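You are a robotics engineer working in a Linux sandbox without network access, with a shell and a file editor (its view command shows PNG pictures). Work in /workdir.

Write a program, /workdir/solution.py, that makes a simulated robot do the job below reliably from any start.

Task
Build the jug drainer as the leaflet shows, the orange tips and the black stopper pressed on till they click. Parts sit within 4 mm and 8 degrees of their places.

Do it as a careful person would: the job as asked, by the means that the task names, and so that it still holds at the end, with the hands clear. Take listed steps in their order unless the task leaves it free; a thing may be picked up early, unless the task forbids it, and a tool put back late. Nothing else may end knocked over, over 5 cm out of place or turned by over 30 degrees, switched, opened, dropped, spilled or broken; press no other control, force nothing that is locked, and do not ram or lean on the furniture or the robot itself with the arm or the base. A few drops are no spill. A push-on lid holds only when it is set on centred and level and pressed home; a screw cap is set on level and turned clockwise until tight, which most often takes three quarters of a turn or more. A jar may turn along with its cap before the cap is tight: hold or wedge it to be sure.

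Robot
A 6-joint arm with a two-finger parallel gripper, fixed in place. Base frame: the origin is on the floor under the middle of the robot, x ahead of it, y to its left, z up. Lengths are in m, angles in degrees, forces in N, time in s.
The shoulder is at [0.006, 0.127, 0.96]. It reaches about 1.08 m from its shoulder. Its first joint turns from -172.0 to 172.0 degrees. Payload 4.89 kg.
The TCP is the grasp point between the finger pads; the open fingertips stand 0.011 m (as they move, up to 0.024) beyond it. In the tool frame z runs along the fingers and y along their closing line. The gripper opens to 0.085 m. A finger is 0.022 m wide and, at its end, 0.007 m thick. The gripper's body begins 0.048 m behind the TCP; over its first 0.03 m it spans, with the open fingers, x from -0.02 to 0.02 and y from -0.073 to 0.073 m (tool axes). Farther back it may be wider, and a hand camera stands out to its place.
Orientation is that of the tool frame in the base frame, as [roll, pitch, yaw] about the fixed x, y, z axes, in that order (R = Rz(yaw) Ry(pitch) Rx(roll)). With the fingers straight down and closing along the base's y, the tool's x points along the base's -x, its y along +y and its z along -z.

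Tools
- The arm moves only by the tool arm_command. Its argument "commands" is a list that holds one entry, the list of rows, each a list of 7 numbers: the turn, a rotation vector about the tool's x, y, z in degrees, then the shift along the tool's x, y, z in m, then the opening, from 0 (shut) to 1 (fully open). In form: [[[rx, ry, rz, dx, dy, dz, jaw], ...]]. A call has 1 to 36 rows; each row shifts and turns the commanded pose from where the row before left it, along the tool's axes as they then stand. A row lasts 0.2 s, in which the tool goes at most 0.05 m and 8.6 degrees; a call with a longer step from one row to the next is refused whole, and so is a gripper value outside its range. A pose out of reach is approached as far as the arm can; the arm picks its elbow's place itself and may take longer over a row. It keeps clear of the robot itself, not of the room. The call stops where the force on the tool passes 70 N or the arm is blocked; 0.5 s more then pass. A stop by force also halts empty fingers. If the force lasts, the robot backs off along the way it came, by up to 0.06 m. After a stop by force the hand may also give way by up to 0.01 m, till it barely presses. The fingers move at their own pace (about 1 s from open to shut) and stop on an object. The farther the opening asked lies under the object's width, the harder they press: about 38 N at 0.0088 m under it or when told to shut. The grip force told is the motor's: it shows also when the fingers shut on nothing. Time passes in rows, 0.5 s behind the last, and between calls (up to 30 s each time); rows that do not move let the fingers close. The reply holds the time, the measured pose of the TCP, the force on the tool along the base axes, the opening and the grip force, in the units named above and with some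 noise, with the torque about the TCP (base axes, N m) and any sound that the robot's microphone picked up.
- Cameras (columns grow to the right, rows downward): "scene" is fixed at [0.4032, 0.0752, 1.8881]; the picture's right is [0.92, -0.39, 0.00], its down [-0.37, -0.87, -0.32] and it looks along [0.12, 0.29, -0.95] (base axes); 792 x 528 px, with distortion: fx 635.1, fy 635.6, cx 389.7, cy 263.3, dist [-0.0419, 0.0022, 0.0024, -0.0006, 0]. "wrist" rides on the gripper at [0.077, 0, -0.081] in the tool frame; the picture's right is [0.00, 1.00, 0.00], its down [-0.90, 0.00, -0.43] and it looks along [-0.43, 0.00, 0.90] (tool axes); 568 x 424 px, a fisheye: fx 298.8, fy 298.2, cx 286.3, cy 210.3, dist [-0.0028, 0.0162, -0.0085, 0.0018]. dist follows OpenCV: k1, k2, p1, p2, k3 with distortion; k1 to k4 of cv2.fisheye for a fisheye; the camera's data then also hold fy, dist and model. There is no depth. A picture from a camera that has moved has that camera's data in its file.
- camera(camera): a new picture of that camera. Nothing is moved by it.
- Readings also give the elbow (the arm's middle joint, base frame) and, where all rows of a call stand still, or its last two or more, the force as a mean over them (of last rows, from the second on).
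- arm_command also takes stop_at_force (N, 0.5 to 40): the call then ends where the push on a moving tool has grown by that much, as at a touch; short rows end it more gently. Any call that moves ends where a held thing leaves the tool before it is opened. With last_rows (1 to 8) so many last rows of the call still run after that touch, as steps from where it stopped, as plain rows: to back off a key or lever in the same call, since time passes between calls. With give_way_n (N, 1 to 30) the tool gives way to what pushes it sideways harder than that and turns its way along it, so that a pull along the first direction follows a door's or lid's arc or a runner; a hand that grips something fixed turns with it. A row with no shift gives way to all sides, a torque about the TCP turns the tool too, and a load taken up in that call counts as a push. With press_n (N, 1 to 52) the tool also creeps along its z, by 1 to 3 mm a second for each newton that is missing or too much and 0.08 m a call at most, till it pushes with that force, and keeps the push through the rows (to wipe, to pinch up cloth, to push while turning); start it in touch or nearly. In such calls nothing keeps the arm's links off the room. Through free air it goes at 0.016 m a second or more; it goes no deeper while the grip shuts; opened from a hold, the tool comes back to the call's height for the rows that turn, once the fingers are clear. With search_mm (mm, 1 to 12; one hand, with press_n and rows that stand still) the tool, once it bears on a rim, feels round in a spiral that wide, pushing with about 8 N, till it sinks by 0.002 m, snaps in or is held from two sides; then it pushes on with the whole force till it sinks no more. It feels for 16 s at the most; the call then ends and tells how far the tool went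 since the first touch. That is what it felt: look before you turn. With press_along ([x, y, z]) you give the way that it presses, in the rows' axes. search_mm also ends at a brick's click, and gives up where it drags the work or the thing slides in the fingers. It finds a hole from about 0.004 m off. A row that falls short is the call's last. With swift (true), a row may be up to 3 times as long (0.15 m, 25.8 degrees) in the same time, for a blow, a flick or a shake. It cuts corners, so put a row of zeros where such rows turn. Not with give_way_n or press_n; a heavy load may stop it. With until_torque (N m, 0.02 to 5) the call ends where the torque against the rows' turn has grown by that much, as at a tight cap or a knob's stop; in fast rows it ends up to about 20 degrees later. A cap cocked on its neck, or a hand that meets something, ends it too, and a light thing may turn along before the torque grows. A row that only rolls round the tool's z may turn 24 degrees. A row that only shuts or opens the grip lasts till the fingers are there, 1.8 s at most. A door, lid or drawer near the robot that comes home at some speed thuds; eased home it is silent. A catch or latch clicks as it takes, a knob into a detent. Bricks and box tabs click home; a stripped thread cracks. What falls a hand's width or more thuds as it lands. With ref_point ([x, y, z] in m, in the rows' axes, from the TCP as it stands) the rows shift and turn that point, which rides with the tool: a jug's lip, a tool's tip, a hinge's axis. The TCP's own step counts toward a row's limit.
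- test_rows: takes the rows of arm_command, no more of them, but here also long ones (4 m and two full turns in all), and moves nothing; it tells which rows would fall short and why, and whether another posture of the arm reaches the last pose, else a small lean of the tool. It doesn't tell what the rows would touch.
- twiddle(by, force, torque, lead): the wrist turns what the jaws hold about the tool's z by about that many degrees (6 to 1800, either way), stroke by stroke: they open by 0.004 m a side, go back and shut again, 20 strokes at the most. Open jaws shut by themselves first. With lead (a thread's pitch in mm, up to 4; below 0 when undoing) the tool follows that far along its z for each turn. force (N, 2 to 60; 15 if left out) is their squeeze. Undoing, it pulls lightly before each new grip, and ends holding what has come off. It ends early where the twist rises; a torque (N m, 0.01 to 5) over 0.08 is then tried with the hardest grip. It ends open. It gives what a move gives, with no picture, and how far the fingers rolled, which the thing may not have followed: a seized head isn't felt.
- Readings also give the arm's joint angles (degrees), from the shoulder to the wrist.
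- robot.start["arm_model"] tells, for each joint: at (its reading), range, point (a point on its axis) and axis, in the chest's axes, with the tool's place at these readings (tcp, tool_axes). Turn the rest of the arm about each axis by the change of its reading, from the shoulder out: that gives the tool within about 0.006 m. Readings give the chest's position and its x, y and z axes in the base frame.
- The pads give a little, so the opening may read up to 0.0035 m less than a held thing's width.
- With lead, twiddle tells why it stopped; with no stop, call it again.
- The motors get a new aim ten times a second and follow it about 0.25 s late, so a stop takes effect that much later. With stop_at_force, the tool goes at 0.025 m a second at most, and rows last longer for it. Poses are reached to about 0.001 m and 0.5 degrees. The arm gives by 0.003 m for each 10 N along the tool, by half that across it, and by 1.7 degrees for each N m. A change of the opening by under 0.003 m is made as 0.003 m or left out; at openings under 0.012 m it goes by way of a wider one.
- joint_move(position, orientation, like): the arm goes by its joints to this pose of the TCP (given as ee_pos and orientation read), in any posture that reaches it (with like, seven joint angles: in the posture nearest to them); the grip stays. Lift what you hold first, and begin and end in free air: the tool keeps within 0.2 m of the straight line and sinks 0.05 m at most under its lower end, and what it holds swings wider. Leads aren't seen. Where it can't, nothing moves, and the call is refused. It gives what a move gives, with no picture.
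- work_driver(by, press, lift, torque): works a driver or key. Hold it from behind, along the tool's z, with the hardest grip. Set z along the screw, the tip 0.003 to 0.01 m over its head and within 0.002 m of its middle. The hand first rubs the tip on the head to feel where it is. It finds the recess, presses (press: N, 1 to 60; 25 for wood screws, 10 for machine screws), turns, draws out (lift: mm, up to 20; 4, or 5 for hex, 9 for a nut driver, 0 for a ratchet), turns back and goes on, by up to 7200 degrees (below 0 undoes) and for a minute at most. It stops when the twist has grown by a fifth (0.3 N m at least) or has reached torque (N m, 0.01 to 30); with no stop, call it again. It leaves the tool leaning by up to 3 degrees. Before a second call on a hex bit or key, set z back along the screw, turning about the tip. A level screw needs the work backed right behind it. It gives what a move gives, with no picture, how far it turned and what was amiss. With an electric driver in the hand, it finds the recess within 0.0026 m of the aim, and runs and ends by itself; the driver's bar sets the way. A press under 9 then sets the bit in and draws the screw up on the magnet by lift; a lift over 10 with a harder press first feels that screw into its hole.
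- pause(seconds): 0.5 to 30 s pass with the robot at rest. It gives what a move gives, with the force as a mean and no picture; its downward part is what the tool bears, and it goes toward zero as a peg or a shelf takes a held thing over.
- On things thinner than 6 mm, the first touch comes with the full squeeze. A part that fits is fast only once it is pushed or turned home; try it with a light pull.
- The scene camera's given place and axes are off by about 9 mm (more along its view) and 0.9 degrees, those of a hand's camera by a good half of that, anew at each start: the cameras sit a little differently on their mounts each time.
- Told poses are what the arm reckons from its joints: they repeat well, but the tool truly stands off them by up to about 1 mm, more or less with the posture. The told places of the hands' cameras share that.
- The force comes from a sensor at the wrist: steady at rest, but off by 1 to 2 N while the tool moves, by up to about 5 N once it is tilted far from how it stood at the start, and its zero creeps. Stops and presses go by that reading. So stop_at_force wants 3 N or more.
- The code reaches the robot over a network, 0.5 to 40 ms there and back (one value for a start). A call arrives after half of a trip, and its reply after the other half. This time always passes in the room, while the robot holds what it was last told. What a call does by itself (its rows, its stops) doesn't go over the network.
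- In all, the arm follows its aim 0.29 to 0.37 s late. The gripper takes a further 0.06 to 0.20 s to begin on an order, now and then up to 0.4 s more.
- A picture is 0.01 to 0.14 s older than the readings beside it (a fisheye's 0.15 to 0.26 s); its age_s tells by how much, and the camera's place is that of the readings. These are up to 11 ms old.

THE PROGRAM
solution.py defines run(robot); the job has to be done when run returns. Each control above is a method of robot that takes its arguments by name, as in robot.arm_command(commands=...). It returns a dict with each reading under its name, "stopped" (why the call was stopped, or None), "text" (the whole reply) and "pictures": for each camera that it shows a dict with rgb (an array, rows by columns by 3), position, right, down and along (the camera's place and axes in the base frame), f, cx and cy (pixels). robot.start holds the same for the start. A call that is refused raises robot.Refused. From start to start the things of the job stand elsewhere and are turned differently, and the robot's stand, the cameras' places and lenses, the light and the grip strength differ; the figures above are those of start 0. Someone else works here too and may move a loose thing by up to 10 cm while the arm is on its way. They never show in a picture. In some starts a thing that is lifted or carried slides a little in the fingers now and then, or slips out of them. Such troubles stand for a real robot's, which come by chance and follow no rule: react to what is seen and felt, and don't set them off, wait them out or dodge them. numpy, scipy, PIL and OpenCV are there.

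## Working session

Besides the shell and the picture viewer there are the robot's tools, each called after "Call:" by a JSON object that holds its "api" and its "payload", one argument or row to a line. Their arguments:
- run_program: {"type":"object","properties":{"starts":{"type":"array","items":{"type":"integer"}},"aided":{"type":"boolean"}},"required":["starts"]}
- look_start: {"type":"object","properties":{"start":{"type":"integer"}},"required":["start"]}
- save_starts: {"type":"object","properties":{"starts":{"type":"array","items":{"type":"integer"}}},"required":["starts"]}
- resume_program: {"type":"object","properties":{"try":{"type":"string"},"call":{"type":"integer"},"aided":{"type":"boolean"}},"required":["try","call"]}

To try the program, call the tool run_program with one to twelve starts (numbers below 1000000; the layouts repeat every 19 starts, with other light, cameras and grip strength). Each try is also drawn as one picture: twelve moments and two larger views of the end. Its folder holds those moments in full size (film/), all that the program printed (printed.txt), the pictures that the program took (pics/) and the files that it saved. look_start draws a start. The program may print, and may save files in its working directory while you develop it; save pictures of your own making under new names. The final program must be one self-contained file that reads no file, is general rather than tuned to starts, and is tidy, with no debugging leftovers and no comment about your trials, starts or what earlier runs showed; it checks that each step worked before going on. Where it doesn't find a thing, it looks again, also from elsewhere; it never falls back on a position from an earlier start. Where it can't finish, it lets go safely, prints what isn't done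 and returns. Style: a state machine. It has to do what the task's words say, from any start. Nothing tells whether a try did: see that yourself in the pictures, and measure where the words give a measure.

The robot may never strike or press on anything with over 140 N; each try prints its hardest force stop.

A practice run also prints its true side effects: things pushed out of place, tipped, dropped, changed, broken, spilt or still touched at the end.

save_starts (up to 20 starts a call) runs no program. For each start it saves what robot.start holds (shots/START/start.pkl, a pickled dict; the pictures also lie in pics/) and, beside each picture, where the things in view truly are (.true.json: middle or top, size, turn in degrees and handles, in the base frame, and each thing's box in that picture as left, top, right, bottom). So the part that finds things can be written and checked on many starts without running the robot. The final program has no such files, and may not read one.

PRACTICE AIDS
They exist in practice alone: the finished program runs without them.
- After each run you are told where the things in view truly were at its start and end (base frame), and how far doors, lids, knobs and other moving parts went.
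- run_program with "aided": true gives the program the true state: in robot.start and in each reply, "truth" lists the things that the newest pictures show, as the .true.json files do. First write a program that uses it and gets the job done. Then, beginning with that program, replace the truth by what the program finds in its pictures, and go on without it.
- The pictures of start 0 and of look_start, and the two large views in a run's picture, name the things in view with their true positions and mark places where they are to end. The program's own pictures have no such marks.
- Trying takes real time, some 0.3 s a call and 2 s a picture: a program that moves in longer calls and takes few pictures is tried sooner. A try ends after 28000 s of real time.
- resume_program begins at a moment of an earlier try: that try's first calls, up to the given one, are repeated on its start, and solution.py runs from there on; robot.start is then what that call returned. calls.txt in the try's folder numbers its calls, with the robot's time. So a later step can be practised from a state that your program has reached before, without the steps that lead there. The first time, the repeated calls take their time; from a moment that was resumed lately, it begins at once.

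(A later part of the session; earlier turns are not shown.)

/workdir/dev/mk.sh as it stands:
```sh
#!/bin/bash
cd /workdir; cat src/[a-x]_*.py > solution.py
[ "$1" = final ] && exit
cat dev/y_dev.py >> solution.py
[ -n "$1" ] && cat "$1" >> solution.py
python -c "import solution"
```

```bash
cd /workdir && cat src/d_plan.py src/e_hand.py
```

```text
# ---------------------------------------------------------------- room to move

SHOULDER = np.array([60.0, 0, 960])
CAMERA = np.array([77.0, 0, -81])
FULL_OPENING = 85
SPARE_OPENING = 13
LEAST_SPARE_OPENING = 7


def posture(poses):
    """The arm's three wrist points, the way its last joint counts from, and that joint's angle."""
    along = poses[..., :3, 2]
    wrist = origin(poses) - 242 * along
    radial = (wrist - SHOULDER) * (1, 1, 0)
    sine = np.minimum(134 / distance(radial, 0), 1)[..., None]
    sideways = sine * unit(radial) + np.sqrt(1 - sine ** 2) * np.cross(Z, unit(radial))
    back = unit(np.cross(sideways, along))
    points = np.stack([wrist, wrist + 100 * back, wrist + 100 * back - 134 * sideways], -2)
    roll = np.arctan2(np.sum(np.cross(along, back) * poses[..., :3, 0], -1), np.sum(back * poses[..., :3, 0], -1))
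    return points, back, np.degrees(roll)


def strain(poses, rise):
    """How awkward these tool poses are for the arm, which must also be able to rise from them."""
    points, _, roll = posture(poses)
    offset = points[..., 2, :] - SHOULDER
    stretch = np.maximum(distance(offset, 0), distance(offset + rise * Z, 0))
    lean = angle_between(poses[..., :3, 2], -Z)
    fold = distance(offset, 0)
    possible = (stretch < 808) & (fold > 240) & (distance(offset[..., :2], 0) > 150) & (abs(roll) < 160) & (lean < 64)
    strains = (lean / 50) ** 2 + (roll / 180) ** 2 / 2 + ramp(stretch, 770, 808) + ramp(fold, 280, 240)
    return np.where(possible, strains, np.inf)


def sweep(start, goal, shares):
    """Tool poses on the straight way between two, along which the last joint stays in its range."""
    poses = start + shares[:, None, None] * (goal - start)
    along = poses[:, :3, 2] = unit(poses[:, :3, 2])
    back = posture(poses)[1]
    roll = np.radians(np.interp(shares, [0, 1], [posture(start)[2], posture(goal)[2]]))[:, None]
    poses[:, :3, 0] = back * np.cos(roll) + np.cross(along, back) * np.sin(roll)
    poses[:, :3, 1] = np.cross(along, poses[:, :3, 0])
    return poses


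def block(low, high, spacing):
    return grid(*[np.linspace(a, b, int(np.ceil((b - a) / spacing)) + 1) for a, b in zip(low, high)])


def finger_points(narrow, wide):
    """The room that the fingers' ends sweep between two openings."""
    tip = fingertip(narrow)
    one = np.vstack([block((-11, narrow / 2, tip - 14), (11, wide / 2 + 7, tip), 7),
                     block((-11, narrow / 2, tip - 38), (11, wide / 2 + 13, tip - 22), 9)])
    return np.vstack([one, one * (1, -1, 1)])


def body_points(wide):
    """The room that the rest of the hand and its camera take."""
    link = block((-16, wide / 2 + 4, -38), (16, wide / 2 + 26, -26), 12)
    palm = block((-20, -70, -72), (20, 70, -50), 14), block((-20, -60, -90), (20, 60, -86), 14)
    barrel = lathe((24, -84), (39, -94), (39, -122), (39, -150), (20, -180), (42, -180), (42, -215))
    box = block((-58, -24, -130), (-42, 24, -83), 16)
    camera = block((66, -16, -108), (98, 16, -78), 16), block((45, 0, -125), (85, 0, -110), 15)
    return np.vstack([link, link * (1, -1, 1), *palm, barrel, box, *camera])


class Terrain:
    """The heights of all that is known to stand on the table, on a grid along the base."""
    CELL = 2.0
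    CORNER = np.array([-900.0, -400])
    CLUTTER_BEGINS = 135
    CLUTTER_HEIGHT = 260

    def __init__(self, kit, boards, base, obstacles):
        self.kit = kit
        self.heights = np.zeros((400, 900), np.float32)
        for corners in boards:
            self.paint(corners)
        self.paint(apply(base, slab(174, 94, [FLOOR])))
        self.ground = self.heights.copy()
        self.paint(apply(base, TRAY.corners))
        self.paint(apply(base, slab(172, 92, [FLOOR])), hollow=True)
        for piece in BASE.pieces:
            corners = piece.corners * (1, 1, 0) + FLOOR * Z if piece.hollow else piece.corners
            self.paint(apply(base, corners), piece.hollow)
        for corners in obstacles:
            self.paint(corners)
        self.snug, self.padded = (cv2.dilate(self.heights, cv2.getStructuringElement(cv2.MORPH_ELLIPSE, (size, size)))
                                  for size in (5, 11))
        behind = self.CORNER[1] + self.CELL * np.arange(400) - self.CLUTTER_BEGINS
        self.wary = np.maximum(self.padded, self.CLUTTER_HEIGHT * ramp(behind, 0, 50)[:, None])

    def paint(self, corners, hollow=False):
        local = apply(inverse(self.kit), corners)
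        cells = np.round((local[:, :2] - self.CORNER) / self.CELL).astype(np.int32)
        inside = cv2.fillConvexPoly(np.zeros(self.heights.shape, np.uint8), cv2.convexHull(cells), 1) > 0
        top = local[:, 2].max()
        self.heights[inside] = top if hollow else np.maximum(self.heights[inside], top)

    def above(self, layer, points):
        """How high the points are over one of the layers."""
        local = (points - origin(self.kit)).astype(np.float32) @ self.kit[:3, :3].astype(np.float32)
        column, row = (np.clip((local[..., axis] - self.CORNER[axis]) / self.CELL + 0.5, 0, size - 1).astype(np.int32)
                       for axis, size in enumerate(layer.shape[::-1]))
        return local[..., 2] - layer[row, column]

    def spots(self, local):
        """The points on the ground at these places, which are given along and across the base."""
        points = apply(self.kit, np.c_[local, np.zeros(len(local))])
        return points - self.above(self.ground, points)[:, None] * Z

    def arm_clearance(self, poses, layer):
        points = posture(poses)[0][..., None, :] + lathe((20, -58), (55, -35))[::4]
        return self.above(layer, points).min((-1, -2))

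    def headroom(self, poses, opening, load=None):
        """How far the hand, and a load given by points in the tool's frame, could sink on the way."""
        points = np.vstack([finger_points(opening, opening), body_points(opening)] + ([] if load is None else [load]))
        return np.minimum(self.above(self.wary, apply(poses, points)).min(-1), self.arm_clearance(poses, self.wary))

    def cost(self, poses, width, wide):
        """How bad it is to shut or open the fingers between two openings at each of the poses."""
        shape, poses = poses.shape[:-2], poses.reshape(-1, 4, 4)
        cost = strain(poses, 100) + (angle_between(poses[:, :3, 1], Z) - 90) ** 2 / 400
        left = np.flatnonzero(cost < np.inf)
        fingers = apply(poses[left], finger_points(width, wide))
        room, near = (self.above(layer, fingers).min(-1, initial=99) for layer in (self.heights, self.snug))
        cost[left] += np.where(room < 0.7, np.inf, 0.1 * ramp(room, 2, 0.7) + 2 * ramp(near, 0.7, -3))
        left = np.flatnonzero(cost < np.inf)
        body = apply(poses[left], body_points(wide))
        room, near, doubtful = (np.minimum(self.above(layer, body).min(-1, initial=99), self.arm_clearance(poses[left], layer))
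                                for layer in (self.snug, self.padded, self.wary))
        cost[left] += np.where(room < 2, np.inf, ramp(near, 12, 2) + 3 * (near < 2) + np.maximum(-doubtful, 0) / 30)
        return cost.reshape(shape)


# ---------------------------------------------------------------- grips

@dataclass
class Plan:
    """How to take a part and where to put it: the tool's pose in the part's frame, and the part's poses."""
    cost: float
    grip: np.ndarray
    width: float
    opening: float
    start: np.ndarray
    end: np.ndarray
    final: bool
    slide: float = 0


def cheapest(plans):
    return min((plan for plan in plans if plan and plan.cost < np.inf), key=lambda plan: plan.cost, default=None)


def grips(kind, hold):
    """The tool poses in the part's frame that make this hold, and how poor a grip each one is."""
    start, end = np.array(hold.line, float)
    contact = np.linspace(start, end, int(distance(start, end)) * 2 + 1)
    aim, slant, depth = grid(hold.aims, np.arange(-180, 180, 7.5), np.arange(-10.5, 18.1, 1.5)).T
    tip = fingertip(hold.width)
    ahead = -X if hold.axis @ Z else -Z
    poses = (shift(start + aim[:, None] * (end - start)) @ frame(0 * Z, np.c_[np.cross(hold.axis, ahead), hold.axis, ahead])
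             @ turn(Y, -slant) @ shift((depth - tip)[:, None] * Z))
    x, _, z = np.moveaxis(apply(inverse(poses), contact), -1, 0)
    overlap = ((abs(x) < 11) & (z < tip) & (z > tip - 37)).sum(1) / 2
    x, y, z = np.moveaxis(apply(inverse(poses), kind.surface), -1, 0)
    beside = abs(y) - hold.width / 2
    in_the_way = (abs(x) < 12.5) & (z < tip + 1) & (beside > 1) & (beside < 25 + tip - z) | (abs(x) < 25) & (z < -32)
    cost = (hold.cost + 4 * ramp(overlap, min(22, distance(start, end)), 0) ** 2 + 0.04 * (18 - depth)
            + np.minimum(abs(slant - hold.slant), 90) / 60 + abs(aim - hold.aims[0]))
    usable = (overlap >= 2.5) & ~in_the_way.any(1)
    return poses[usable], cost[usable]


def alike(kind, pose):
    """All poses in which the part looks as in this one; a round one has a level y axis in the first."""
    if kind.round and angle_between(pose[:3, 2], Z) % 179 > 1:
        level = unit(np.cross(Z, pose[:3, 2]))
        pose = frame(origin(pose), np.c_[np.cross(level, pose[:3, 2]), level, pose[:3, 2]])
    poses = pose @ turn(Z, np.arange(kind.spins) * 360 / kind.spins)
    return np.concatenate([poses, poses @ kind.flip]) if kind.reversible else poses


def aversion(tools, shunned):
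    """The extra cost of tool poses that are like those that have failed."""
    return sum(3 * ((distance(origin(tools), origin(tool)) < 15) & (distance(tools[..., :3, :3], tool[:3, :3]).max(-1) < 0.3))
               for tool in shunned)


def plan_move(kind, pose, ends, penalties, terrain, shunned, final=False, tight=False):
    """The cheapest plan that takes the part from its pose to one of the ends, or None.
    In a tight spot the fingers may open less, and a makeshift hold will do for setting the part down."""
    starts, plans = alike(kind, pose), []
    turning = (3 - np.einsum("aij,bij->ab", starts[:, :3, :3], ends[:, :3, :3])) / 12
    holds = [*kind.holds, *kind.makeshifts] if tight and not final else kind.holds
    for hold, spare in product(holds, [SPARE_OPENING, LEAST_SPARE_OPENING] if tight else [SPARE_OPENING]):
        opening = hold.width + spare
        poses, costs = grips(kind, hold)
        tools = starts @ poses[:, None]
        taking = terrain.cost(tools, hold.width, opening) + aversion(tools, shunned) + (SPARE_OPENING - spare) / 6
        left = np.flatnonzero(taking.min(1) < np.inf)
        if len(left):
            putting = terrain.cost(ends @ poses[left, None], hold.width, opening) + penalties
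            total = costs[left, None, None] + taking[left, :, None] + putting[:, None] + turning
            grip, start, end = least = np.unravel_index(total.argmin(), total.shape)
            plans.append(Plan(total[least], poses[left[grip]], hold.width, opening, starts[start], ends[end], final))
    return cheapest(plans)


def plan_shove(kind, pose, terrain, terrain_with_part, shunned):
    """A pose for the shut fingers beside the part, and a level way for them that shoves the part
    to where it has more room; or None."""
    body, middle = apply(pose, kind.surface), apply(pose, kind.middle)
    floor = body[:, 2].min()
    heading, lean, setback = grid(np.arange(0, 360, 15), [140, 160, 180, 200, 220], [17, 27]).T
    turns = turn(Z, heading) @ turn(Y, lean)
    lowest = apply(turns, finger_points(0, 0))[..., 2].min(1)
    turns = shift(np.c_[-fingertip(0) * turns[:, :2, 2], floor + 2.5 - lowest]) @ turns
    options = []
    for ahead in (terrain.kit @ turn(Z, np.arange(0, 360, 15)))[:, :3, 0]:
        in_line = abs((body - middle) @ np.cross(Z, ahead)) < 12
        rear = middle * (1, 1, 0) + ((body - middle) @ ahead)[in_line].min(initial=0) * ahead
        tools = shift(rear - setback[:, None] * ahead) @ turns
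        cost = terrain_with_part.cost(tools, 0, 0) + aversion(tools, shunned)
        for length in range(10, 131, 10):
            before, after = (abs(apply(inverse(terrain.kit), middle + step * ahead)[1]) for step in (0, length))
            moved, ways = body + length * ahead, (length + setback - 9)[:, None] * ahead
            cost = np.maximum(cost, terrain.cost(shift(ways) @ tools, 0, 0))
            if terrain.above(terrain.heights, moved).min() < -2.5 or after > max(before, 100) or cost.min() == np.inf:
                break
            around = moved[::7, None] * (1, 1, 0) + lathe((12, floor + 3), (45, floor + 60))[::2]
            crowding = (terrain.above(terrain.heights, around) < 0).mean()
            if length >= 30:
                options.append((-cost.min() - 40 * crowding - length / 100, (tools[cost.argmin()], ways[cost.argmin()])))
    return best(options)[1]

# ---------------------------------------------------------------- the hand

class Slipped(Exception):
    """The held part has left the fingers."""


class Blocked(Exception):
    """The arm did not get where it was sent."""


class Hand:
    """The arm, its gripper and its camera. Rows count from the commanded pose, so that is kept in aim."""

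    def __init__(self, robot):
        self.robot = robot
        self.mount = np.eye(4)
        self.white = None
        self.opening = FULL_OPENING
        self.held_width = None
        self.clicked = False
        self.read(robot.start)
        self.aim = self.pose
        self.bracket = inverse(self.pose) @ told_pose(robot.start["pictures"]["wrist"])

    def read(self, reply):
        axes = Rotation.from_euler("xyz", reply["orientation"], degrees=True).as_matrix()
        self.pose = frame(1000 * np.array(reply["ee_pos"]), axes)
        self.gap = 1000 * reply["finger_gap"]
        self.force = np.array(reply["ft_force"])
        self.stopped = reply.get("stopped")
        self.clicked |= any(sound in str(reply.get("heard")) for sound in ("snap", "click"))

    def send(self, steps, **options):
        rows = [[*map(float, step), self.opening / FULL_OPENING] for step in steps]
        self.read(self.robot.arm_command(commands=[rows], **options))
        if self.stopped:
            self.aim = self.pose
        self.check_load()

    def check_load(self):
        if self.held_width and ("left the tool" in str(self.stopped) or self.gap < self.held_width - 2.5):
            self.held_width = None
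            raise Slipped

    def move(self, goal, pace=40.0, touch=None):
        """Goes straight to a pose, by at most pace in a row. With touch, a force in N, it stops at a
        push of that size, and tells whether it did."""
        shares = np.linspace(0, 1, 41)
        way = sweep(self.aim, goal, shares)
        effort = np.cumsum([0] + [max(distance(origin(a), origin(b)) / pace, distance(rotation_vector(a, b), 0) / 7.5, 1e-6)
                                  for a, b in zip(way, way[1:])])
        times = np.linspace(0, 1, int(effort[-1] * (1 if touch else 1.5)) + 2)
        if not touch:
            times = np.r_[times ** 2 * (3 - 2 * times), 1]
        way = sweep(self.aim, goal, np.interp(times * effort[-1], effort, shares))
        steps = [np.r_[rotation_vector(a, b), origin(inverse(a) @ b) / 1000] for a, b in zip(way, way[1:])]
        for first in range(0, len(steps), 36):
            self.send(steps[first:first + 36], **({"stop_at_force": touch} if touch else {}))
            if self.stopped and touch:
                return True
            if self.stopped:
                raise Blocked
        error = np.r_[origin(inverse(goal) @ self.pose), rotation_vector(goal, self.pose)]
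        if distance(error[:3], 0) > 6 or distance(error[3:], 0) > 3:
            self.aim = self.pose
            raise Blocked
        settled = distance(origin(goal), origin(way[0])) < 45
        self.aim = goal @ nudge(error * (1 if distance(error[:3], 0) > 2.5 else 0.3 * settled))
        return False

    def rise(self, height, pace=25.0):
        self.move(shift(height * Z) @ self.aim, pace)

    def travel(self, goal, terrain, load=None, margin=35):
        """Goes up, across and down again, so that hand and load pass over everything by the margin."""
        way = sweep(self.aim, goal, np.linspace(0, 1, 60))
        needed = origin(way)[:, 2] + margin - terrain.headroom(way, max(self.gap, self.opening), load)
        ends = origin(way)[[0, -1], 2]
        if np.all(needed <= origin(way)[:, 2] + 5):
            self.move(goal)
            return
        halves = np.maximum([needed[:31].max(), needed[30:].max()], ends.min())
        if abs(halves[0] - halves[1]) < 70:
            halves[:] = halves.max()
        for station, half in ((0, 0), (30, 0), (30, 1), (-1, 1)) if np.ptp(halves) else ((0, 0), (-1, 1)):
            pose = shift(max(halves[half] - origin(way[station])[2], 0) * Z) @ way[station]
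            if abs(pose - self.aim).max() > 0.05:
                self.move(pose, 40 if load is None else 30)
        cramped = load is not None or needed[-1] > ends[1] + margin - 10
        if halves[1] > ends[1] + 0.05 and self.move(goal, 22, touch=12 if cramped else None):
            raise Blocked

    def open(self, opening):
        self.held_width = None
        if abs(min(opening, FULL_OPENING) - self.opening) > 0.1:
            self.opening = min(opening, FULL_OPENING)
            self.send(np.zeros((2, 6)))

    def take(self, width):
        """Shuts the fingers, and tells whether a thing of about this width is between them."""
        self.open(0)
        if max(width - 5, width / 2) < self.gap < width + 3:
            self.held_width = self.gap
        self.clicked = False
        return self.held_width is not None

    def press(self, force, **options):
        down = [float(share) for share in -self.aim[2, :3]]
        self.send(np.zeros((10, 6)), press_n=force, press_along=down, **options)
        self.send([np.r_[0, 0, 0, -np.array(down) * 0.0004 * max(self.force[2], 0)], np.zeros(6)])
        self.aim = self.pose

    def look(self, camera="wrist"):
        shot = self.robot.camera(camera=camera)["pictures"][camera]
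        if camera != "wrist":
            return Picture(shot, np.eye(4))
        self.pose = told_pose(shot) @ inverse(self.bracket)
        return Picture(shot, self.mount, self.white, self.pose, self.gap)
```

```bash
cd /workdir && head -270 src/f_job.py
```

```text
# ---------------------------------------------------------------- the job

@dataclass(eq=False)
class Part:
    """One of the kit's parts: its pose if that is known, the place that it was first taken from,
    and the number of its seat once it is built in."""
    kind: Kind
    pose: np.ndarray = None
    source: np.ndarray = None
    seat: int = None

    @property
    def middle(self):
        return apply(self.pose, self.kind.middle)

    @property
    def tilt(self):
        tilt = angle_between(self.pose[:3, 2], Z)
        return min(tilt, 180 - tilt) if self.kind.reversible else tilt


class Builder:
    """The state machine. Each state is a method that returns the next one, or None at the end.

    find_base > calibrate > survey > choose > locate > pick > carry > align > insert > verify > choose ...
    A part that is not where it was leads to seek. One that cannot go straight to its seat passes through
    set_down or shove and is located anew; one that has not clicked passes through press_home. A slip leads
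    to recover, a blocked arm to back_off. After rough going, and when no step is left, inspect looks the
    drainer over; give_up ends a job that cannot be finished.
    """
    MOST_ATTEMPTS = 22
    MOST_REPAIRS = 6
    USUAL_TABLE_HEIGHT = 710

    def __init__(self, robot):
        self.robot = robot
        self.hand = Hand(robot)
        self.home = self.hand.pose
        self.parts = [Part(kind) for kind in LEAFLET_ORDER for _ in kind.seats]
        self.base = self.kit = self.first_pictures = None
        self.kind = self.seat = self.part = self.plan = None
        self.boards, self.jigs, self.empty_places, self.shunned = [], [], [], []
        self.attempts = self.insertions = self.blocks = self.surveys = self.repairs = 0

    def run(self):
        state = self.find_base
        while state:
            try:
                state = state()
            except Slipped:
                state = self.recover
            except (Blocked, self.robot.Refused):
                state = self.back_off

    # ------------------------------------------------------------ what is known

    def known(self, without=None):
        return [part for part in self.parts if part.pose is not None and part is not without]

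    def known_pieces(self, without=None):
        return [(apply(part.pose if part.seat is None else self.seat_pose(part.kind, part.seat), piece.corners), piece.material)
                for part in self.known(without) for piece in part.kind.pieces if piece.facing is None]

    def terrain(self, without=None):
        return Terrain(self.kit, self.boards, self.base, self.jigs + [corners for corners, _ in self.known_pieces(without)])

    def open_steps(self):
        built = {(part.kind, part.seat) for part in self.parts}
        return [(kind, seat) for kind in LEAFLET_ORDER for seat in range(len(kind.seats)) if (kind, seat) not in built]

    def seat_pose(self, kind, seat):
        return self.base @ shift(kind.seats[seat])

    def open_seats_near(self, point, radius):
        return [seat for kind, seat in self.open_steps()
                if kind is self.kind and distance(origin(self.seat_pose(kind, seat))[:2], point[:2]) < radius]

    def credit(self, part, score, pose):
        """The score of a sighting of the part, less what speaks against it: that another part or a jig is there,
        that the place has proved empty, or that it looked the same before the part was taken from elsewhere."""
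        kind, middle = part.kind, apply(pose, part.kind.middle)
        taken = [(other.middle, max(18, 0.6 * kind.radius) if other.kind is kind and other.seat is None else 12)
                 for other in self.known(without=part)]
        taken += [(jig.mean(0), 14) for jig in self.jigs] + [(place, 8) for place in self.empty_places]
        if any(distance(middle, place) < radius for place, radius in taken):
            return 0
        if part.source is None or distance(middle, part.source) < kind.radius:
            return score
        return score - 1.5 * max(match(kind, pose[None], self.first_pictures, 2.5)[0] - 0.35, 0)

    def best_sighting(self, part, sightings):
        """Of (score, pose) pairs, the pose that is most surely this part's, or None."""
        least = part.kind.least_score
        score, pose = best((self.credit(part, score, pose), pose) for score, pose in sightings if score > least)
        return pose if score > least else None

    def spots_near(self, point, radius):
        offsets = grid(*[np.arange(-radius, radius + 1, 3)] * 2)
        return self.terrain().spots(apply(inverse(self.kit), point)[:2] + offsets[distance(offsets, 0) <= radius])

    # ------------------------------------------------------------ looking

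    def look_at(self, target, reach, heading=0, lean=0, side=0):
        """Takes a picture of a point from about this distance and direction, as near as the arm can get."""
        terrain = self.terrain()
        changes = grid([0, -30, 30], [0, -12, 12, 24, 36], [0, -10, 10, -20, 20], [1, 1.15, 1.35, 1.6, 2])
        turns = (turn(Z, bearing(self.kit[:3, 1]) + heading + changes[:, 0]) @ turn(Y, 180)
                 @ turn(X, side + changes[:, 2]) @ turn(Y, -lean - changes[:, 1]))
        poses = shift(target) @ turns @ shift(-CAMERA - reach * changes[:, 3:] * unit(np.array([-0.2, 0, 1])))
        cost = (abs(changes[:, :3]) / (40, 20, 15)).sum(1) + 4 * np.log(changes[:, 3]) + strain(poses, 40)
        cost += np.maximum(30 - terrain.headroom(poses, FULL_OPENING), 0) / 2
        try:
            self.hand.travel(poses[cost.argmin()], terrain, margin=25)
        except Blocked:
            if self.hand.stopped:
                raise
        self.hand.open(FULL_OPENING)
        return self.hand.look()

    def look_closely(self, part):
        """Two pictures of a part from left and right; of a lying one also a third, of its nearer end."""
        reach = 170 + part.kind.radius
        pictures = [self.look_at(part.middle, reach, lean=15, side=side) for side in (-18, 18)]
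        if 45 < part.tilt < 150:
            along, across = unit((inverse(self.kit) @ part.pose)[:2, 2]) * 45
            pictures.append(self.look_at(part.middle, reach, lean=abs(across) - 8, side=np.sign(across) * along))
        return pictures

    def discount_known(self, pictures):
        for corners, material in self.known_pieces():
            for picture in pictures:
                picture.discount(corners, material)

    def rise_clear(self):
        self.hand.rise(max(origin(self.kit)[2] + 220 - origin(self.hand.aim)[2], 0))

    def adopt_base(self, pose):
        self.base = level(pose)
        away = self.base[:3, 1] @ (origin(self.base) - SHOULDER) > 0
        self.kit = self.base if away else self.base @ turn(Z, 180)

    # ------------------------------------------------------------ states: finding the kit

    def find_base(self):
        hand = self.hand
        spots = grid(np.arange(-300, 1000, 16), np.arange(-1000, 1000, 16), [self.USUAL_TABLE_HEIGHT])
        spots = spots[abs(distance(spots[:, :2], 0) - 700) < 350]
        for swing in (0, 35, -35, 70, -70):
            hand.move(shift(100 * Z) @ turn(Z, swing) @ self.home)
            guesses = [(*best(search(TRAY, [picture], spots, [0], step=16)), origin(picture.camera))
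                       for picture in (hand.look("scene"), hand.look())]
            for score, pose, eye in sorted(guesses, key=lambda guess: -guess[0]):
                if score < TRAY.least_score:
                    break
                ray = origin(pose) - eye
                self.adopt_base(shift(ray / ray[2] * (self.USUAL_TABLE_HEIGHT - origin(pose)[2])) @ pose)
                pictures = [self.look_at(origin(self.base), 430, side=side) for side in (-15, 15)]
                near = origin(self.base) + grid(*[np.arange(-100, 101, 10)] * 2, np.arange(-60, 61, 20))
                score, pose = best(search(TRAY, pictures, near, [0], step=8))
                if score > TRAY.least_score + 0.2:
                    self.adopt_base(pose)
                    hand.white = np.mean([picture.white for picture in pictures], 0)
                    return self.calibrate
        return self.give_up

    def calibrate(self):
        """Measures the camera's mount and the base, from four sides."""
        for reach, least in ((260, 0.52), (300, 0.46), (235, 0.38)):
            pictures = [self.look_at(apply(self.kit, (0, -10, FLOOR)), reach, *direction)
                        for direction in ((0, -25, 0), (80, -15, 15), (0, 10, 0), (-80, -15, -15))]
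            score, (base, mount) = best(fit_base_and_mount(shift(rise * Z) @ self.base, pictures, reaches)
                                        for rise in (0, 7, -7) for reaches in ((16, 12, 8, 6, 4), (8, 6, 4)))
            if score > least:
                self.hand.mount = mount
                self.adopt_base(base)
                return self.survey
        return self.give_up

    def survey(self):
        """Scans the table for the boards and for the parts whose places are not known."""
        first = self.surveys == 0
        lean, stagger = ((0, 0), (-15, 60), (12, -40))[self.surveys % 3]
        self.rise_clear()
        pictures = [self.look_at(apply(self.kit, (x + stagger, -35, 0)), 330, lean=lean) for x in range(-480, 600, 118)]
        self.surveys += 1
        if first:
            self.first_pictures, self.boards = pictures, find_boards(self.kit, pictures)
        self.discount_known(pictures)
        spots = self.terrain().spots(grid(np.arange(-660, 780, 3), np.arange(-210, 160, 3) if first else np.arange(-165, 250, 3)))
        for kind in LEAFLET_ORDER if first else [self.kind]:
            sightings = search(kind, pictures, spots, [0] if first else kind.rests)
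            for part in self.parts:
                if part.kind is kind and part.pose is None:
                    part.pose = self.best_sighting(part, sightings)
                    if first and kind.jig and part.pose is not None:
                        foot = level(part.pose)
                        foot[2, 3] = origin(self.kit)[2] + BOARD_HEIGHT
                        self.jigs.append(apply(foot, slab(*kind.jig[:2], [0, kind.jig[2]])))
        self.empty_places = []
        return self.choose

    # ------------------------------------------------------------ states: building in one part

    def choose(self):
        """Takes up the leaflet's next step, with the nearest loose part of its kind."""
        steps = self.open_steps()
        if not steps:
            return self.inspect
        if steps[0] != (self.kind, self.seat):
            self.kind, self.seat = steps[0]
            self.attempts, self.blocks, self.shunned, self.empty_places, self.part = 0, 0, [], [], None
        self.attempts += 1
        if self.attempts > self.MOST_ATTEMPTS:
            return self.give_up
        loose = [part for part in self.known() if part.kind is self.kind and part.seat is None]
        if not loose:
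            self.attempts += 4
            return self.survey
        if self.part not in loose:
            self.part = min(loose, key=lambda part: distance(part.middle, origin(self.seat_pose(self.kind, self.seat))))
        return self.locate

    def locate(self):
        """Measures the part from close by, and finds which way up it is."""
        part, kind = self.part, self.kind
        pictures = self.look_closely(part)
        for seat in self.open_seats_near(part.middle, 12):
            if self.sits(part, seat, pictures):
                self.seat = seat
                return self.press_home if kind.clicks else self.verify
        spots = self.spots_near(part.middle, 12)
        spots = np.vstack([spots, spots * (1, 1, 0) + apply(part.pose, kind.corners)[:, 2].min() * Z])
        guesses = [part.pose] + [self.best_sighting(part, search(kind, pictures, spots, [tilt])) for tilt in kind.rests]
        pose = refine(kind, [guess for guess in guesses if guess is not None], pictures, self.terrain(), part.source is None)
        if self.credit(part, match(kind, pose[None], pictures, 1.5)[0], pose) < 0.8 * kind.least_score:
            self.empty_places.append(part.middle)
            return self.seek
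        part.pose = pose
        for seat in self.open_seats_near(part.middle, 5) if kind.clicks else []:
            if abs(part.middle - apply(self.seat_pose(kind, seat), kind.middle))[2] < 12:
                self.seat = seat
                return self.press_home
        return self.pick

    def seek(self):
        """Looks for the part round about its last place: in the seats, lying flat, and then leaning."""
        part, kind = self.part, self.kind
        place, part.pose = part.middle * (1, 1, 0) + origin(self.kit) * Z, None
        self.rise_clear()
        pictures = [self.look_at(place, 310, lean=lean, side=side) for lean, side in ((5, -20), (-18, 0), (5, 20))]
        seats = self.open_seats_near(place, 170)
        for seat in seats:
            found = Part(kind)
            self.sits(found, seat, pictures)
            if found.pose is not None and self.credit(part, 1, found.pose) > 0.6:
                part.pose = found.pose
                return self.choose
        self.discount_known(pictures)
        spots = self.spots_near(place, 170)
        spots = np.vstack([spots, spots[spots[:, 2] > origin(self.kit)[2] + 15] + 13 * Z,
                           *(origin(self.seat_pose(kind, seat)) + block((-6, -6, 0), (6, 6, 68), 4) for seat in seats)])
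        for tilts in (kind.rests, kind.leanings):
            part.pose = self.best_sighting(part, search(kind, pictures, spots, tilts))
            if part.pose is not None:
                return self.choose
        return self.survey

    def free_places(self, terrain):
        """Level poses, turned all ways, at a point on the bare table beside the kit with room round it."""
        points = apply(self.kit, grid(np.arange(480, 700, 10), [-40, -20, 0], [1]))
```

```bash
cd /workdir && tail -n +271 src/f_job.py; cat dev/y_dev.py dev/h_drop.py
```

```text
        around = points[:, None] + lathe((0, 0), (40, 0), (70, 0), (100, 0))
        crowding = (terrain.above(terrain.heights, around) < 0).sum(1)
        return shift(points[(crowding + distance(points, origin(self.kit)) / 100).argmin()]) @ turn(Z, np.arange(0, 360, 30))

    def make_plan(self, part, terrain, shunned, tight=False):
        """A plan that builds the part in, or that stands it upright in the open."""
        kind, plans = self.kind, []
        if kind.jig or part.tilt < 45:
            ends = alike(kind, shift(kind.let_go * Z) @ self.seat_pose(kind, self.seat))
            plans.append(plan_move(kind, part.pose, ends, 0, terrain, shunned, final=True, tight=tight))
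        if not kind.jig and not (part.tilt < 45 and plans[0] and plans[0].cost < 3):
            places = self.free_places(terrain)
            ends = np.concatenate([places @ attitudes(kind, tilt, np.inf)[0] for tilt in (0, *kind.topples_upright)])
            plans.append(plan_move(kind, part.pose, ends, 5 if part.tilt < 45 else 3, terrain, shunned, tight=tight))
        return cheapest(plans)

    def make_thorough_plan(self, part, terrain, shunned):
        """Also weighs tight grips, and first laying the part in the open, where it can be taken better."""
        kind, plans = self.kind, [self.make_plan(part, terrain, shunned)]
        if plans[0] and plans[0].cost < 6.5:
            return plans[0]
        plans.append(self.make_plan(part, terrain, shunned, tight=True))
        places = self.free_places(terrain)
        lying = min(kind.rests, key=lambda tilt: abs(tilt - 90))
        if abs(lying - 90) < 5:
            ends = places[::2] @ attitudes(kind, lying, np.inf)[0]
            sequels = [self.make_plan(Part(kind, end), terrain, []) for end in ends]
            penalties = np.array([1.5 + sequel.cost if sequel else np.inf for sequel in sequels])
            plans.append(plan_move(kind, part.pose, ends, penalties, terrain, shunned, tight=True))
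        if distance(part.middle, origin(places[0])) > 70:
            bottom = part.middle * (1, 1, 0) + apply(part.pose, kind.corners)[:, 2].min() * Z
            plans.append(plan_move(kind, part.pose, places @ shift(-bottom) @ part.pose, 10, terrain, shunned, tight=True))
        return cheapest(plans)

    def pick(self):
        hand, part, kind = self.hand, self.part, self.kind
        self.plan = plan = self.make_thorough_plan(part, self.terrain(without=part), self.shunned)
        if plan is None or plan.cost > 18 and self.plan_to_shove():
            return self.shove
        self.shunned.append(plan.start @ plan.grip)
        hand.travel(shift(55 * Z) @ plan.start @ plan.grip, self.terrain(), margin=25)
        picture = hand.look()
        pose = fit(kind, plan.start, [picture], [1.5, 1.5, 0.2, 0.3, 0.3, 0.5], (4, 3, 2))
        if match(kind, pose[None], [picture], 1.5, shown=0.3)[0] < 0.6 * kind.least_score:
            return self.choose
        tool = pose @ plan.grip
        hand.open(plan.opening)
        hand.move(shift(52 * Z) @ tool)
        if hand.move(tool, 3, touch=5):
            if origin(hand.pose)[2] > origin(tool)[2] + 4:
                hand.rise(45, 10)
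                return self.inspect
            hand.rise(0.7 + fingertip(plan.width) - fingertip(hand.gap))
        if not hand.take(plan.width):
            self.release()
            return self.inspect
        self.shunned.pop()
        self.insertions = 0
        part.source = part.middle if part.source is None else part.source
        plan.grip = shift((origin(hand.pose) - origin(tool))[2] * pose[2, :3]) @ plan.grip
        hand.rise(20, 10)
        return self.carry if plan.final else self.set_down

    def carry_to(self, pose):
        load = apply(inverse(self.plan.grip), self.kind.surface)
        self.hand.travel(pose @ self.plan.grip, self.terrain(without=self.part), load, margin=22 + 25 * min(self.blocks, 3))

    def carry(self):
        self.carry_to(shift((self.kind.entry - self.kind.let_go + 20) * Z) @ self.plan.end)
        return self.align

    def measure_grip(self, picture):
        """The part's pose in the fingers. It may have slid down, unless a touch has told its height, or swung."""
        hand = self.hand
        sideways = unit(hand.pose[:3, 1] * (1, 1, 0))
        pivot = frame(apply(hand.pose, 10 * Z), np.c_[np.cross(sideways, Z), sideways, Z])
        slides = [0] if self.insertions else np.arange(-18, 2, 1.5)
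        slips = grid([-2, 0, 2], [0], slides, np.arange(-9, 9.1, 1.5) if self.kind is HOOP else [0], np.arange(-15, 15.1, 0.5), [0])
        poses = pivot @ nudge(slips) @ inverse(pivot) @ hand.pose @ inverse(self.plan.grip)
        scores = match(self.kind, poses, [picture], 2.5, shown=0.15) - (abs(slips) / (40, 1, 300, 80, 80, 1)).sum(1)
        sway = np.degrees(0.25 / self.kind.radius)
        return fit(self.kind, poses[scores.argmax()], [picture], [0.15, 0.05, 0.3, sway / 3, sway, 0.1], (3, 2, 2), pivot)

    def align(self):
        """Measures the base and how the part sits in the fingers, and brings the part over its seat."""
        hand, kind, plan = self.hand, self.kind, self.plan
        for _ in range(3):
            picture = hand.look()
            base = settle_base(self.base, [picture])
            plan.end, self.base = base @ inverse(self.base) @ plan.end, base
            pose = self.measure_grip(picture)
            plan.slide += origin(hand.pose @ inverse(plan.grip))[2] - origin(pose)[2]
            plan.grip = inverse(pose) @ hand.pose
            goal = shift((kind.entry - kind.let_go + 9) * Z) @ plan.end
            miss = distance(apply(pose, kind.corners)[:, :2], apply(goal, kind.corners)[:, :2]).max()
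            hand.move(goal @ plan.grip, 10)
            if miss < 2:
                break
        return self.insert

    def insert(self):
        """Lowers the part till it touches, feels for its seat if need be, and lets go only once it is in."""
        hand, kind, plan = self.hand, self.kind, self.plan
        goal, rim = plan.end @ plan.grip, kind.entry - kind.let_go

        def height():
            return origin(hand.pose)[2] - origin(goal)[2]

        def is_in():
            return hand.clicked or height() < 4 or height() + plan.slide < (rim - 1.7 if kind.clicks else min(0.55 * rim, 22))

        touched = hand.move(shift(-(plan.slide + 6) * Z) @ goal, 2.5, touch=5)
        touch = height()
        if touched and not is_in() and (self.insertions or not kind.jig):
            hand.press(10, search_mm=4)
        if (touched or kind.let_go) and is_in():
            if not kind.let_go and not hand.clicked:
                hand.press(30 if kind.clicks else 8)
            self.part.pose = self.seat_pose(kind, self.seat)
            self.release()
            return self.press_home if kind.clicks and not hand.clicked else self.verify
        slid = max(touch - rim, -plan.slide)
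        plan.grip, plan.slide = shift(slid * plan.end[2, :3]) @ plan.grip, plan.slide + slid
        hand.rise(rim + slid + 9 - height(), 8)
        self.insertions += 1
        if self.insertions < 3:
            return self.align
        plan.end, plan.final = plan.start, False
        return self.set_down

    def release(self):
        self.hand.open(self.plan.opening)
        self.hand.aim = self.hand.pose
        self.hand.rise(50)

    def press_home(self):
        """Presses the part on from above with the shut fingers, and feels how high it then stands."""
        hand, part = self.hand, self.part
        top = apply(self.seat_pose(self.kind, self.seat), 2 * self.kind.middle)
        tools = shift(top + fingertip(0) * Z) @ turn(Z, np.arange(0, 360, 30)) @ turn(Y, 180)
        tool = tools[self.terrain(without=part).cost(tools, 0, 0).argmin()]
        hand.travel(shift(30 * Z) @ tool, self.terrain(), margin=20)
        hand.open(0)
        hand.clicked = False
        touched = hand.move(shift(-4 * Z) @ tool, 2, touch=5)
        if touched:
            hand.press(38)
        height = origin(hand.pose)[2] - origin(tool)[2]
        hand.rise(40)
        if hand.clicked or touched and height < 2:
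            part.seat = self.seat
            return self.choose
        self.empty_places.append(part.middle)
        return self.seek

    def sits(self, part, seat, pictures):
        """Measures a part near a seat, and tells whether it sits in it."""
        kind, wanted = part.kind, self.seat_pose(part.kind, seat)
        heights = np.arange(0, min(kind.entry, 15) + 1, 3)
        starts, fits = shift(heights[:, None] * Z) @ wanted, []
        for spread, tries, bonus in (([0.5, 0.5, 1, 2.5, 2.5, 1], 80, 0.2), ([2, 2, 2, 7, 7, 6], 400, 0)):
            poses, scores = climb(kind.crown, starts, pictures, spread, [2.5, 2, 1.5, 1.5], starts, tries)
            pose = poses[(scores - heights / 300).argmax()]
            pose = fit(kind.crown, pose, pictures, [0.3, 0.3, 1, 1, 1, 1], pivot=shift(origin(pose)))
            fits.append((likeness(kind.crown, pose, pictures) + bonus, pose))
        score, pose = best(fits)
        if score < 1.15:
            return False
        part.pose = pose @ kind.flip if kind in (POST, HOLDER) and is_upside_down(kind, pose, pictures) else pose
        offset = part.middle - apply(wanted, kind.middle)
        return distance(np.maximum(offset, (-99, -99, 0)), 0) < 4 and part.tilt < 6 + 120 / kind.radius

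    def verify(self):
        if self.sits(self.part, self.seat, self.look_closely(self.part)):
            self.part.seat = self.seat
        return self.choose if self.attempts == 1 and self.part.seat is not None else self.inspect

    # ------------------------------------------------------------ states: trouble and the end

    def set_down(self):
        self.carry_to(shift(30 * Z) @ self.plan.end)
        self.hand.move(shift(-4 * Z) @ self.plan.end @ self.plan.grip, 2, touch=4)
        self.part.pose = self.plan.end
        self.release()
        return self.inspect if self.insertions or self.blocks else self.choose

    def plan_to_shove(self):
        return plan_shove(self.kind, self.part.pose, self.terrain(without=self.part), self.terrain(), self.shunned)

    def shove(self):
        """Shoves a part that the fingers cannot get round to where they can."""
        hand, part, plan = self.hand, self.part, self.plan_to_shove()
        if plan is None:
            self.attempts += 2
            self.empty_places.append(part.middle)
            return self.seek
        tool, way = plan
        self.shunned.append(tool)
        hand.open(0)
        hand.travel(shift(30 * Z) @ tool, self.terrain(), margin=25)
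        if hand.move(shift(-1.5 * Z) @ tool, 3, touch=4):
            hand.rise(1)
        start = origin(hand.aim)
        hand.move(shift(way) @ hand.aim, 5, touch=6)
        gone = (origin(hand.aim) - start) * (1, 1, 0)
        part.source = part.middle if part.source is None else part.source
        part.pose = shift(gone - unit(gone) * min(12, distance(gone, 0))) @ part.pose
        hand.move(shift(50 * Z - 6 * unit(way)) @ hand.aim, 15)
        return self.inspect

    def recover(self):
        """A part has slipped out: lets it come to rest, and looks for it where it fell."""
        self.part.pose = self.hand.pose @ inverse(self.plan.grip)
        self.hand.open(self.plan.opening)
        self.robot.pause(seconds=2)
        self.hand.rise(50)
        return self.seek

    def back_off(self):
        """Draws a blocked arm up from things, or, high over them, toward the middle of its reach."""
        hand = self.hand
        self.attempts += 1
        self.blocks += bool(hand.stopped)
        if self.attempts > self.MOST_ATTEMPTS or self.kit is None:
            return self.give_up
        outward = (origin(hand.pose) - SHOULDER) * (1, 1, 0)
        high = origin(hand.pose)[2] > origin(self.kit)[2] + 210
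        hand.move(shift(np.clip(550 - distance(outward, 0), -60, 60) * unit(outward) * high + (25 if high else 45) * Z) @ hand.aim, 10)
        if hand.held_width:
            return self.carry if self.plan.final else self.set_down
        return self.inspect if self.surveys else self.find_base

    def inspect(self):
        """Looks over the base and what is built, with the hand clear; what is out of place is taken up again."""
        self.rise_clear()
        pictures = [self.look_at(apply(self.kit, (x, -10, 60)), 290, lean=lean, side=side)
                    for x, lean, side in ((-90, 15, 15), (0, -10, 0), (90, 15, -15))]
        self.base = follow_base(self.base, pictures)
        capped = [part.seat for part in self.parts if part.kind is TIP]
        for part in self.parts:
            if part.seat is None or part.kind.clicks or part.kind is POST and part.seat in capped:
                continue
            part.pose = self.seat_pose(part.kind, part.seat)
            if not self.sits(replace(part), part.seat, pictures) and not self.sits(part, part.seat, self.look_closely(part)):
                part.seat = None
                self.repairs += 1
        if not self.open_steps():
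            print("The jug drainer is built.")
            return None
        return self.give_up if self.repairs > self.MOST_REPAIRS else self.choose

    def give_up(self):
        """Puts back what is in the hand, draws the hand away and tells what is left to do."""
        try:
            if self.hand.held_width:
                self.plan.end = self.plan.start
                self.set_down()
            if self.kit is not None:
                self.rise_clear()
        except (Slipped, Blocked, self.robot.Refused):
            self.hand.open(FULL_OPENING)
        print("Not done:", ", ".join(f"{kind.name} {seat + 1}" for kind, seat in self.open_steps()))


def run(robot):
    Builder(robot).run()


# ======================= dev harness
import pickle as _pk, time as _tm, traceback as _tb
np.set_printoptions(precision=1,suppress=True,linewidth=200)
_LOG=[];_OUT=[];_B=[None];_ST=['']
def say(*a): _OUT.append(' '.join(str(x) for x in a))
class _Proxy:
    def __init__(s,r): s.r=r;s.start=r.start;s.Refused=r.Refused;s.last=r.start;s.n=0
    def __getattr__(s,name):
        f=getattr(s.r,name)
        def g(**k):
            s.n+=1
            try: o=f(**k)
            except s.r.Refused as e: say('   REFUSED',e);raise
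            if 'ee_pos' in o: s.last=o
            if name=='camera':
                b=_B[0];c=dict(o['pictures'][k['camera']]);c['png']=cv2.imencode('.png',c.pop('rgb'))[1]
                _LOG.append(dict(tag=_ST[0],call=s.n,cam=c,tool=b.hand.pose,gap=b.hand.gap,truth=o.get('truth'),mount=b.hand.mount,white=b.hand.white,base=b.base,kind=b.kind and b.kind.name,seat=b.seat,pose=b.part and b.part.pose,grip=b.plan and b.plan.grip,keys=list(o)))
            x={a:v for a,v in o.items() if a in('heard','stopped') and v or a.startswith('the tool')}
            if x or 'press_n' in k: say('   >',s.n,{a:v for a,v in k.items() if a!='commands'},str(x)[:230],o.get('ft_force'),'z %.1f'%(1000*o['ee_pos'][2]) if 'ee_pos' in o else '')
            return o
        return g
def _where(b,T,k):
    return '%s tilt %.0f'%(apply(inverse(b.kit)@T,k.middle),angle_between(T[:3,2],Z))
def _truth(b,kind,near):
    names={'post':'jug post','collar':'splash collar','orange tip':'post tip','hoop':'lid hoop','stopper':'drain stopper','divider':'holder divider'}
    c=[t for l in [l for l in _LOG if l['tag']!='state'][-2:] for t in l['truth'] or [] if t['name']==names.get(kind.name,kind.name)]
    if not c: return ''
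    t=min(c,key=lambda t:distance(np.array(t['centre'])*1000,near));return 'ERR %s true tilt %d'%(near-np.array(t['centre'])*1000,t['tilt'])
def _snap(b):
    import copy
    d={k:v for k,v in vars(b).items() if k not in('robot','hand','parts','part','kind','plan','_g','first_pictures')}
    d['parts']=[dict(vars(p),kind=p.kind.name) for p in b.parts];d['part']=b.parts.index(b.part) if b.part in b.parts else None
    d['kind']=b.kind and b.kind.name;d['plan']=b.plan and vars(b.plan);d['hand']={k:v for k,v in vars(b.hand).items() if k!='robot'}
    return copy.deepcopy(d)
def _restore(b,d):
    import copy
    d=copy.deepcopy(d);K={k.name:k for k in LEAFLET_ORDER};vars(b.hand).update(d.pop('hand'));vars(b).update(d)
    b.parts=[Part(**dict(p,kind=K[p['kind']])) for p in d['parts']];b.part=None if d['part'] is None else b.parts[d['part']]
    b.kind=K.get(d['kind']);b.plan=d['plan'] and Plan(**d['plan']);b._g=b.plan and b.plan.grip
def _wrap(name):
    f=getattr(Builder,name)
    def g(b):
        _ST[0]=name;r=b.robot;t=_tm.process_time();say('%s call %d t=%.0f %s %s'%(name.upper(),r.n,r.last['clock'],b.kind.name if b.kind else '',b.seat))
        _LOG.append(dict(tag='state',name=name,call=r.n,snap=_snap(b),truth=None))
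        try: nxt=f(b)
        except (Slipped,Blocked) as e: say('   EXC',type(e).__name__,'err',origin(b.hand.pose),_tb.extract_tb(e.__traceback__)[1].line[:70]);raise
        if name in('locate','verify','seek') and b.part and b.part.pose is not None: say('  ',_where(b,b.part.pose,b.kind),_truth(b,b.kind,b.part.middle),'seat',b.part.seat)
        if name=='calibrate': say('   mount',origin(b.hand.mount),rotation_vector(np.eye(4),b.hand.mount),'base',origin(b.base))
        if name=='survey':
            for p in [p for p in b.parts if b.kind in(None,p.kind) and p.seat is None]: say('    ',p.kind.name,p.pose is not None and _where(b,p.pose,p.kind))
        if name=='pick' and b.plan:
            p=b.plan;say('   plan cost %.1f final %s w %s lean %.0f->%.0f gap %.1f'%(p.cost,p.final,p.width,angle_between((p.start@p.grip)[:3,2],-Z),angle_between((p.end@p.grip)[:3,2],-Z),b.hand.gap),origin(p.grip));b._g=p.grip
        if name=='align': d=inverse(b._g)@b.plan.grip;say('   slip',origin(d),rotation_vector(np.eye(4),d),'goal z %.1f'%origin(b.plan.end@b.plan.grip)[2])
        if _tm.process_time()-t>3: say('   cpu %.0f'%(_tm.process_time()-t))
        return _HOOK(b,name,nxt)
    setattr(Builder,name,g)
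for _n in('shove find_base calibrate survey choose locate seek pick carry align insert press_home set_down verify recover back_off inspect give_up').split(): _wrap(_n)
_move=Hand.move
def _m(h,goal,pace=40.,touch=None):
    r=_move(h,goal,pace,touch);e=origin(h.pose)-origin(goal)
    if not r and distance(e,0)>1.3: say('   lag',e,pace)
    return r
Hand.move=_m
def _HOOK(b,name,nxt): return nxt
def run(robot):
    r=_Proxy(robot);b=_B[0]=Builder(r)
    try: b.run()
    except Exception: say(_tb.format_exc());print(_tb.format_exc()[-600:])
    finally:
        _pk.dump(_LOG,open('log.pkl','wb'));open('o.txt','w').write('\n'.join(_OUT))

_R=[None];_DROP=[None];_DONE=set();_SKIP=[0]
_send=Hand.send
def _s(h,steps,**o):
    if _DROP[0] is not None and h.held_width and 'press_n' not in o:
        if _DROP[0]<len(steps):
            n=_DROP[0];_DROP[0]=None
            rows=[[*map(float,s),(h.opening if i<n else min(h.gap+8,85))/85] for i,s in enumerate(list(steps[:n+3]))]
            rows=(rows+[[0]*6+[min(h.gap+8,85)/85]]*2)[:36]
            h.opening=min(h.gap+8,85);h.read(h.robot.arm_command(commands=[rows]));h.aim=h.pose;h.held_width=None
            say('   DROPPED at',apply(inverse(_B[0].kit),origin(h.pose)));raise Slipped
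        _DROP[0]-=len(steps)
    return _send(h,steps,**o)
Hand.send=_s
def _HOOK(b,name,nxt):
    if _R[0] is None: _R[0]=np.random.default_rng(int(b.robot.start['pictures']['scene']['rgb'].sum()))
    key=(b.kind and b.kind.name,b.seat)
    if name=='pick' and b.hand.held_width and key not in _DONE:
        _DONE.add(key)
        if _R[0].random()<(0.25 if len(b.kind.seats)>1 else 0.4): _DROP[0]=int(_R[0].integers(0,42))
    if name in('align','set_down'): _DROP[0]=None
    return nxt
```

```bash
cd /workdir && export OMP_NUM_THREADS=1 OPENBLAS_NUM_THREADS=1 && dev/mk.sh && cat dev/t22.py dev/t20.py && time python dev/t22.py 017
```

```text
# memory and time of the first survey
exec(open('/workdir/dev/tv.py').read())
import resource
def mem(): return resource.getrusage(resource.RUSAGE_SELF).ru_maxrss//1024
print('start',mem())
for name in sys.argv[1:]:
    r=Run2(name);l=[l for l in r.log if l['tag']=='state' and l['name']=='survey'][0];b=Builder.__new__(Builder);b.hand=Hand.__new__(Hand);upgrade(b,l['snap']);print('log',mem())
    it=(r.pic(l) for l in r.tagged('survey')[:10]);b.look_at=lambda *a,**k:next(it);b.rise_clear=lambda:0;t=time.process_time()
    b.parts=[Part(kind) for kind in LEAFLET_ORDER for _ in kind.seats]
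    b.survey();print(name,mem(),'MB %.0fs'%(time.process_time()-t),sum(p.pose is not None for p in b.parts))
# replay the first seek after each drop
exec(open('/workdir/dev/tv.py').read())
def tru(ls,k,near):
    c=[t for l in ls for t in l['truth'] or [] if NAMES.get(t['name']) is k]
    return min(c,key=lambda t:distance(np.array(t['centre'])*1000,near)) if c else None
for name in sys.argv[1:]:
    only=None
    if ':' in name: name,only=name.split(':');only=[int(x) for x in only.split(',')]
    r=Run2(name);S=[l for l in r.log if l['tag']=='state']
    for p,s,n in zip(S,S[1:],S[2:]):
        if s['name']!='seek' or (p['name']!='recover' if only is None else s['call'] not in only): continue
        ls=[l for l in r.log if l['tag']=='seek' and s['call']<l['call']<=n['call']][:3];b=state(r,'seek',s['call']);ps=[r.pic(l) for l in ls];it=iter(ps)
        b.look_at=lambda *a,**k:next(it);b.rise_clear=lambda:0;t0=time.time();k=b.kind;part=b.part;was=part.middle
        if part.source is None: part.source=np.zeros(3)
        nxt=b.seek().__name__;K=inverse(b.kit)
        if part.pose is None: print(name,s['call'],k.name,'NOT FOUND; truth',[(apply(K,np.array(t['centre'])*1000).round().tolist(),t['tilt']) for t in ls[1]['truth'] if NAMES.get(t['name']) is k],'from',apply(K,was).round(),'%.0fs'%(time.time()-t0),flush=True);continue
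        t=tru(ls,k,part.middle);e=t and distance(part.middle,np.array(t['centre'])*1000)
        print(name,s['call'],k.name,apply(K,part.middle).round(),'tilt %.0f'%angle_between(part.pose[:3,2],Z),t and '/%d err %.0f'%(t['tilt'],e),'m %.2f'%match(k,part.pose[None],[r.pic(l) for l in ls],2)[0],'%.0fs'%(time.time()-t0),'' if t and e<6 else '<<<<',flush=True)
start 80Traceback (most recent call last):
  File "/workdir/dev/t22.py", line 7, in <module>
    r=Run2(name);l=[l for l in r.log if l['tag']=='state' and l['name']=='survey'][0];b=Builder.__new__(Builder);b.hand=Hand.__new__(Hand);upgrade(b,l['snap']);print('log',mem())
  File "<string>", line 32, in __init__
  File "/workdir/dev/show.py", line 4, in L
    def L(run): return pickle.load(open(glob.glob(f'/workdir/runs/*_start{run}/log.pkl')[-1] if isinstance(run,int) else f'/workdir/runs/{run}/log.pkl','rb'))
                                   ~~~~^^^^^^^^^^^^^^^^^^^^^^^^^^^^^^^^^^^^^^^^^^^^^^^^^^^^^^^^^^^^^^^^^^^^^^^^^^^^^^^^^^^^^^^^^^^^^^^^^^^^^^^^^^^^^^^^^^^^^^
FileNotFoundError: [Errno 2] No such file or directory: '/workdir/runs/017/log.pkl'

real	0m0.463s
user	0m0.420s
sys	0m0.036s
```

```bash
cd /workdir && export OMP_NUM_THREADS=1 OPENBLAS_NUM_THREADS=1 && (time python dev/t22.py 017_start40 017_start41 017_start42 017_start43 > /tmp/a.txt 2>&1 &  python dev/t22.py 017_start44 017_start45 017_start46 015_start20 > /tmp/b.txt 2>&1; wait; cat /tmp/a.txt /tmp/b.txt | grep MB)
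```

```text
017_start40 313 MB 21s 16
017_start41 370 MB 20s 16
017_start42 384 MB 20s 16
017_start43 400 MB 18s 16
017_start44 329 MB 21s 16
017_start45 357 MB 20s 16
017_start46 357 MB 20s 16
015_start20 488 MB 18s 16
real	1m20.362s
user	1m18.500s
sys	0m0.413s
```

```bash
cd /workdir && export OMP_NUM_THREADS=1 OPENBLAS_NUM_THREADS=1 && dev/mk.sh dev/h_drop.py && cp -r src src_020
```

```text
(no output)
```

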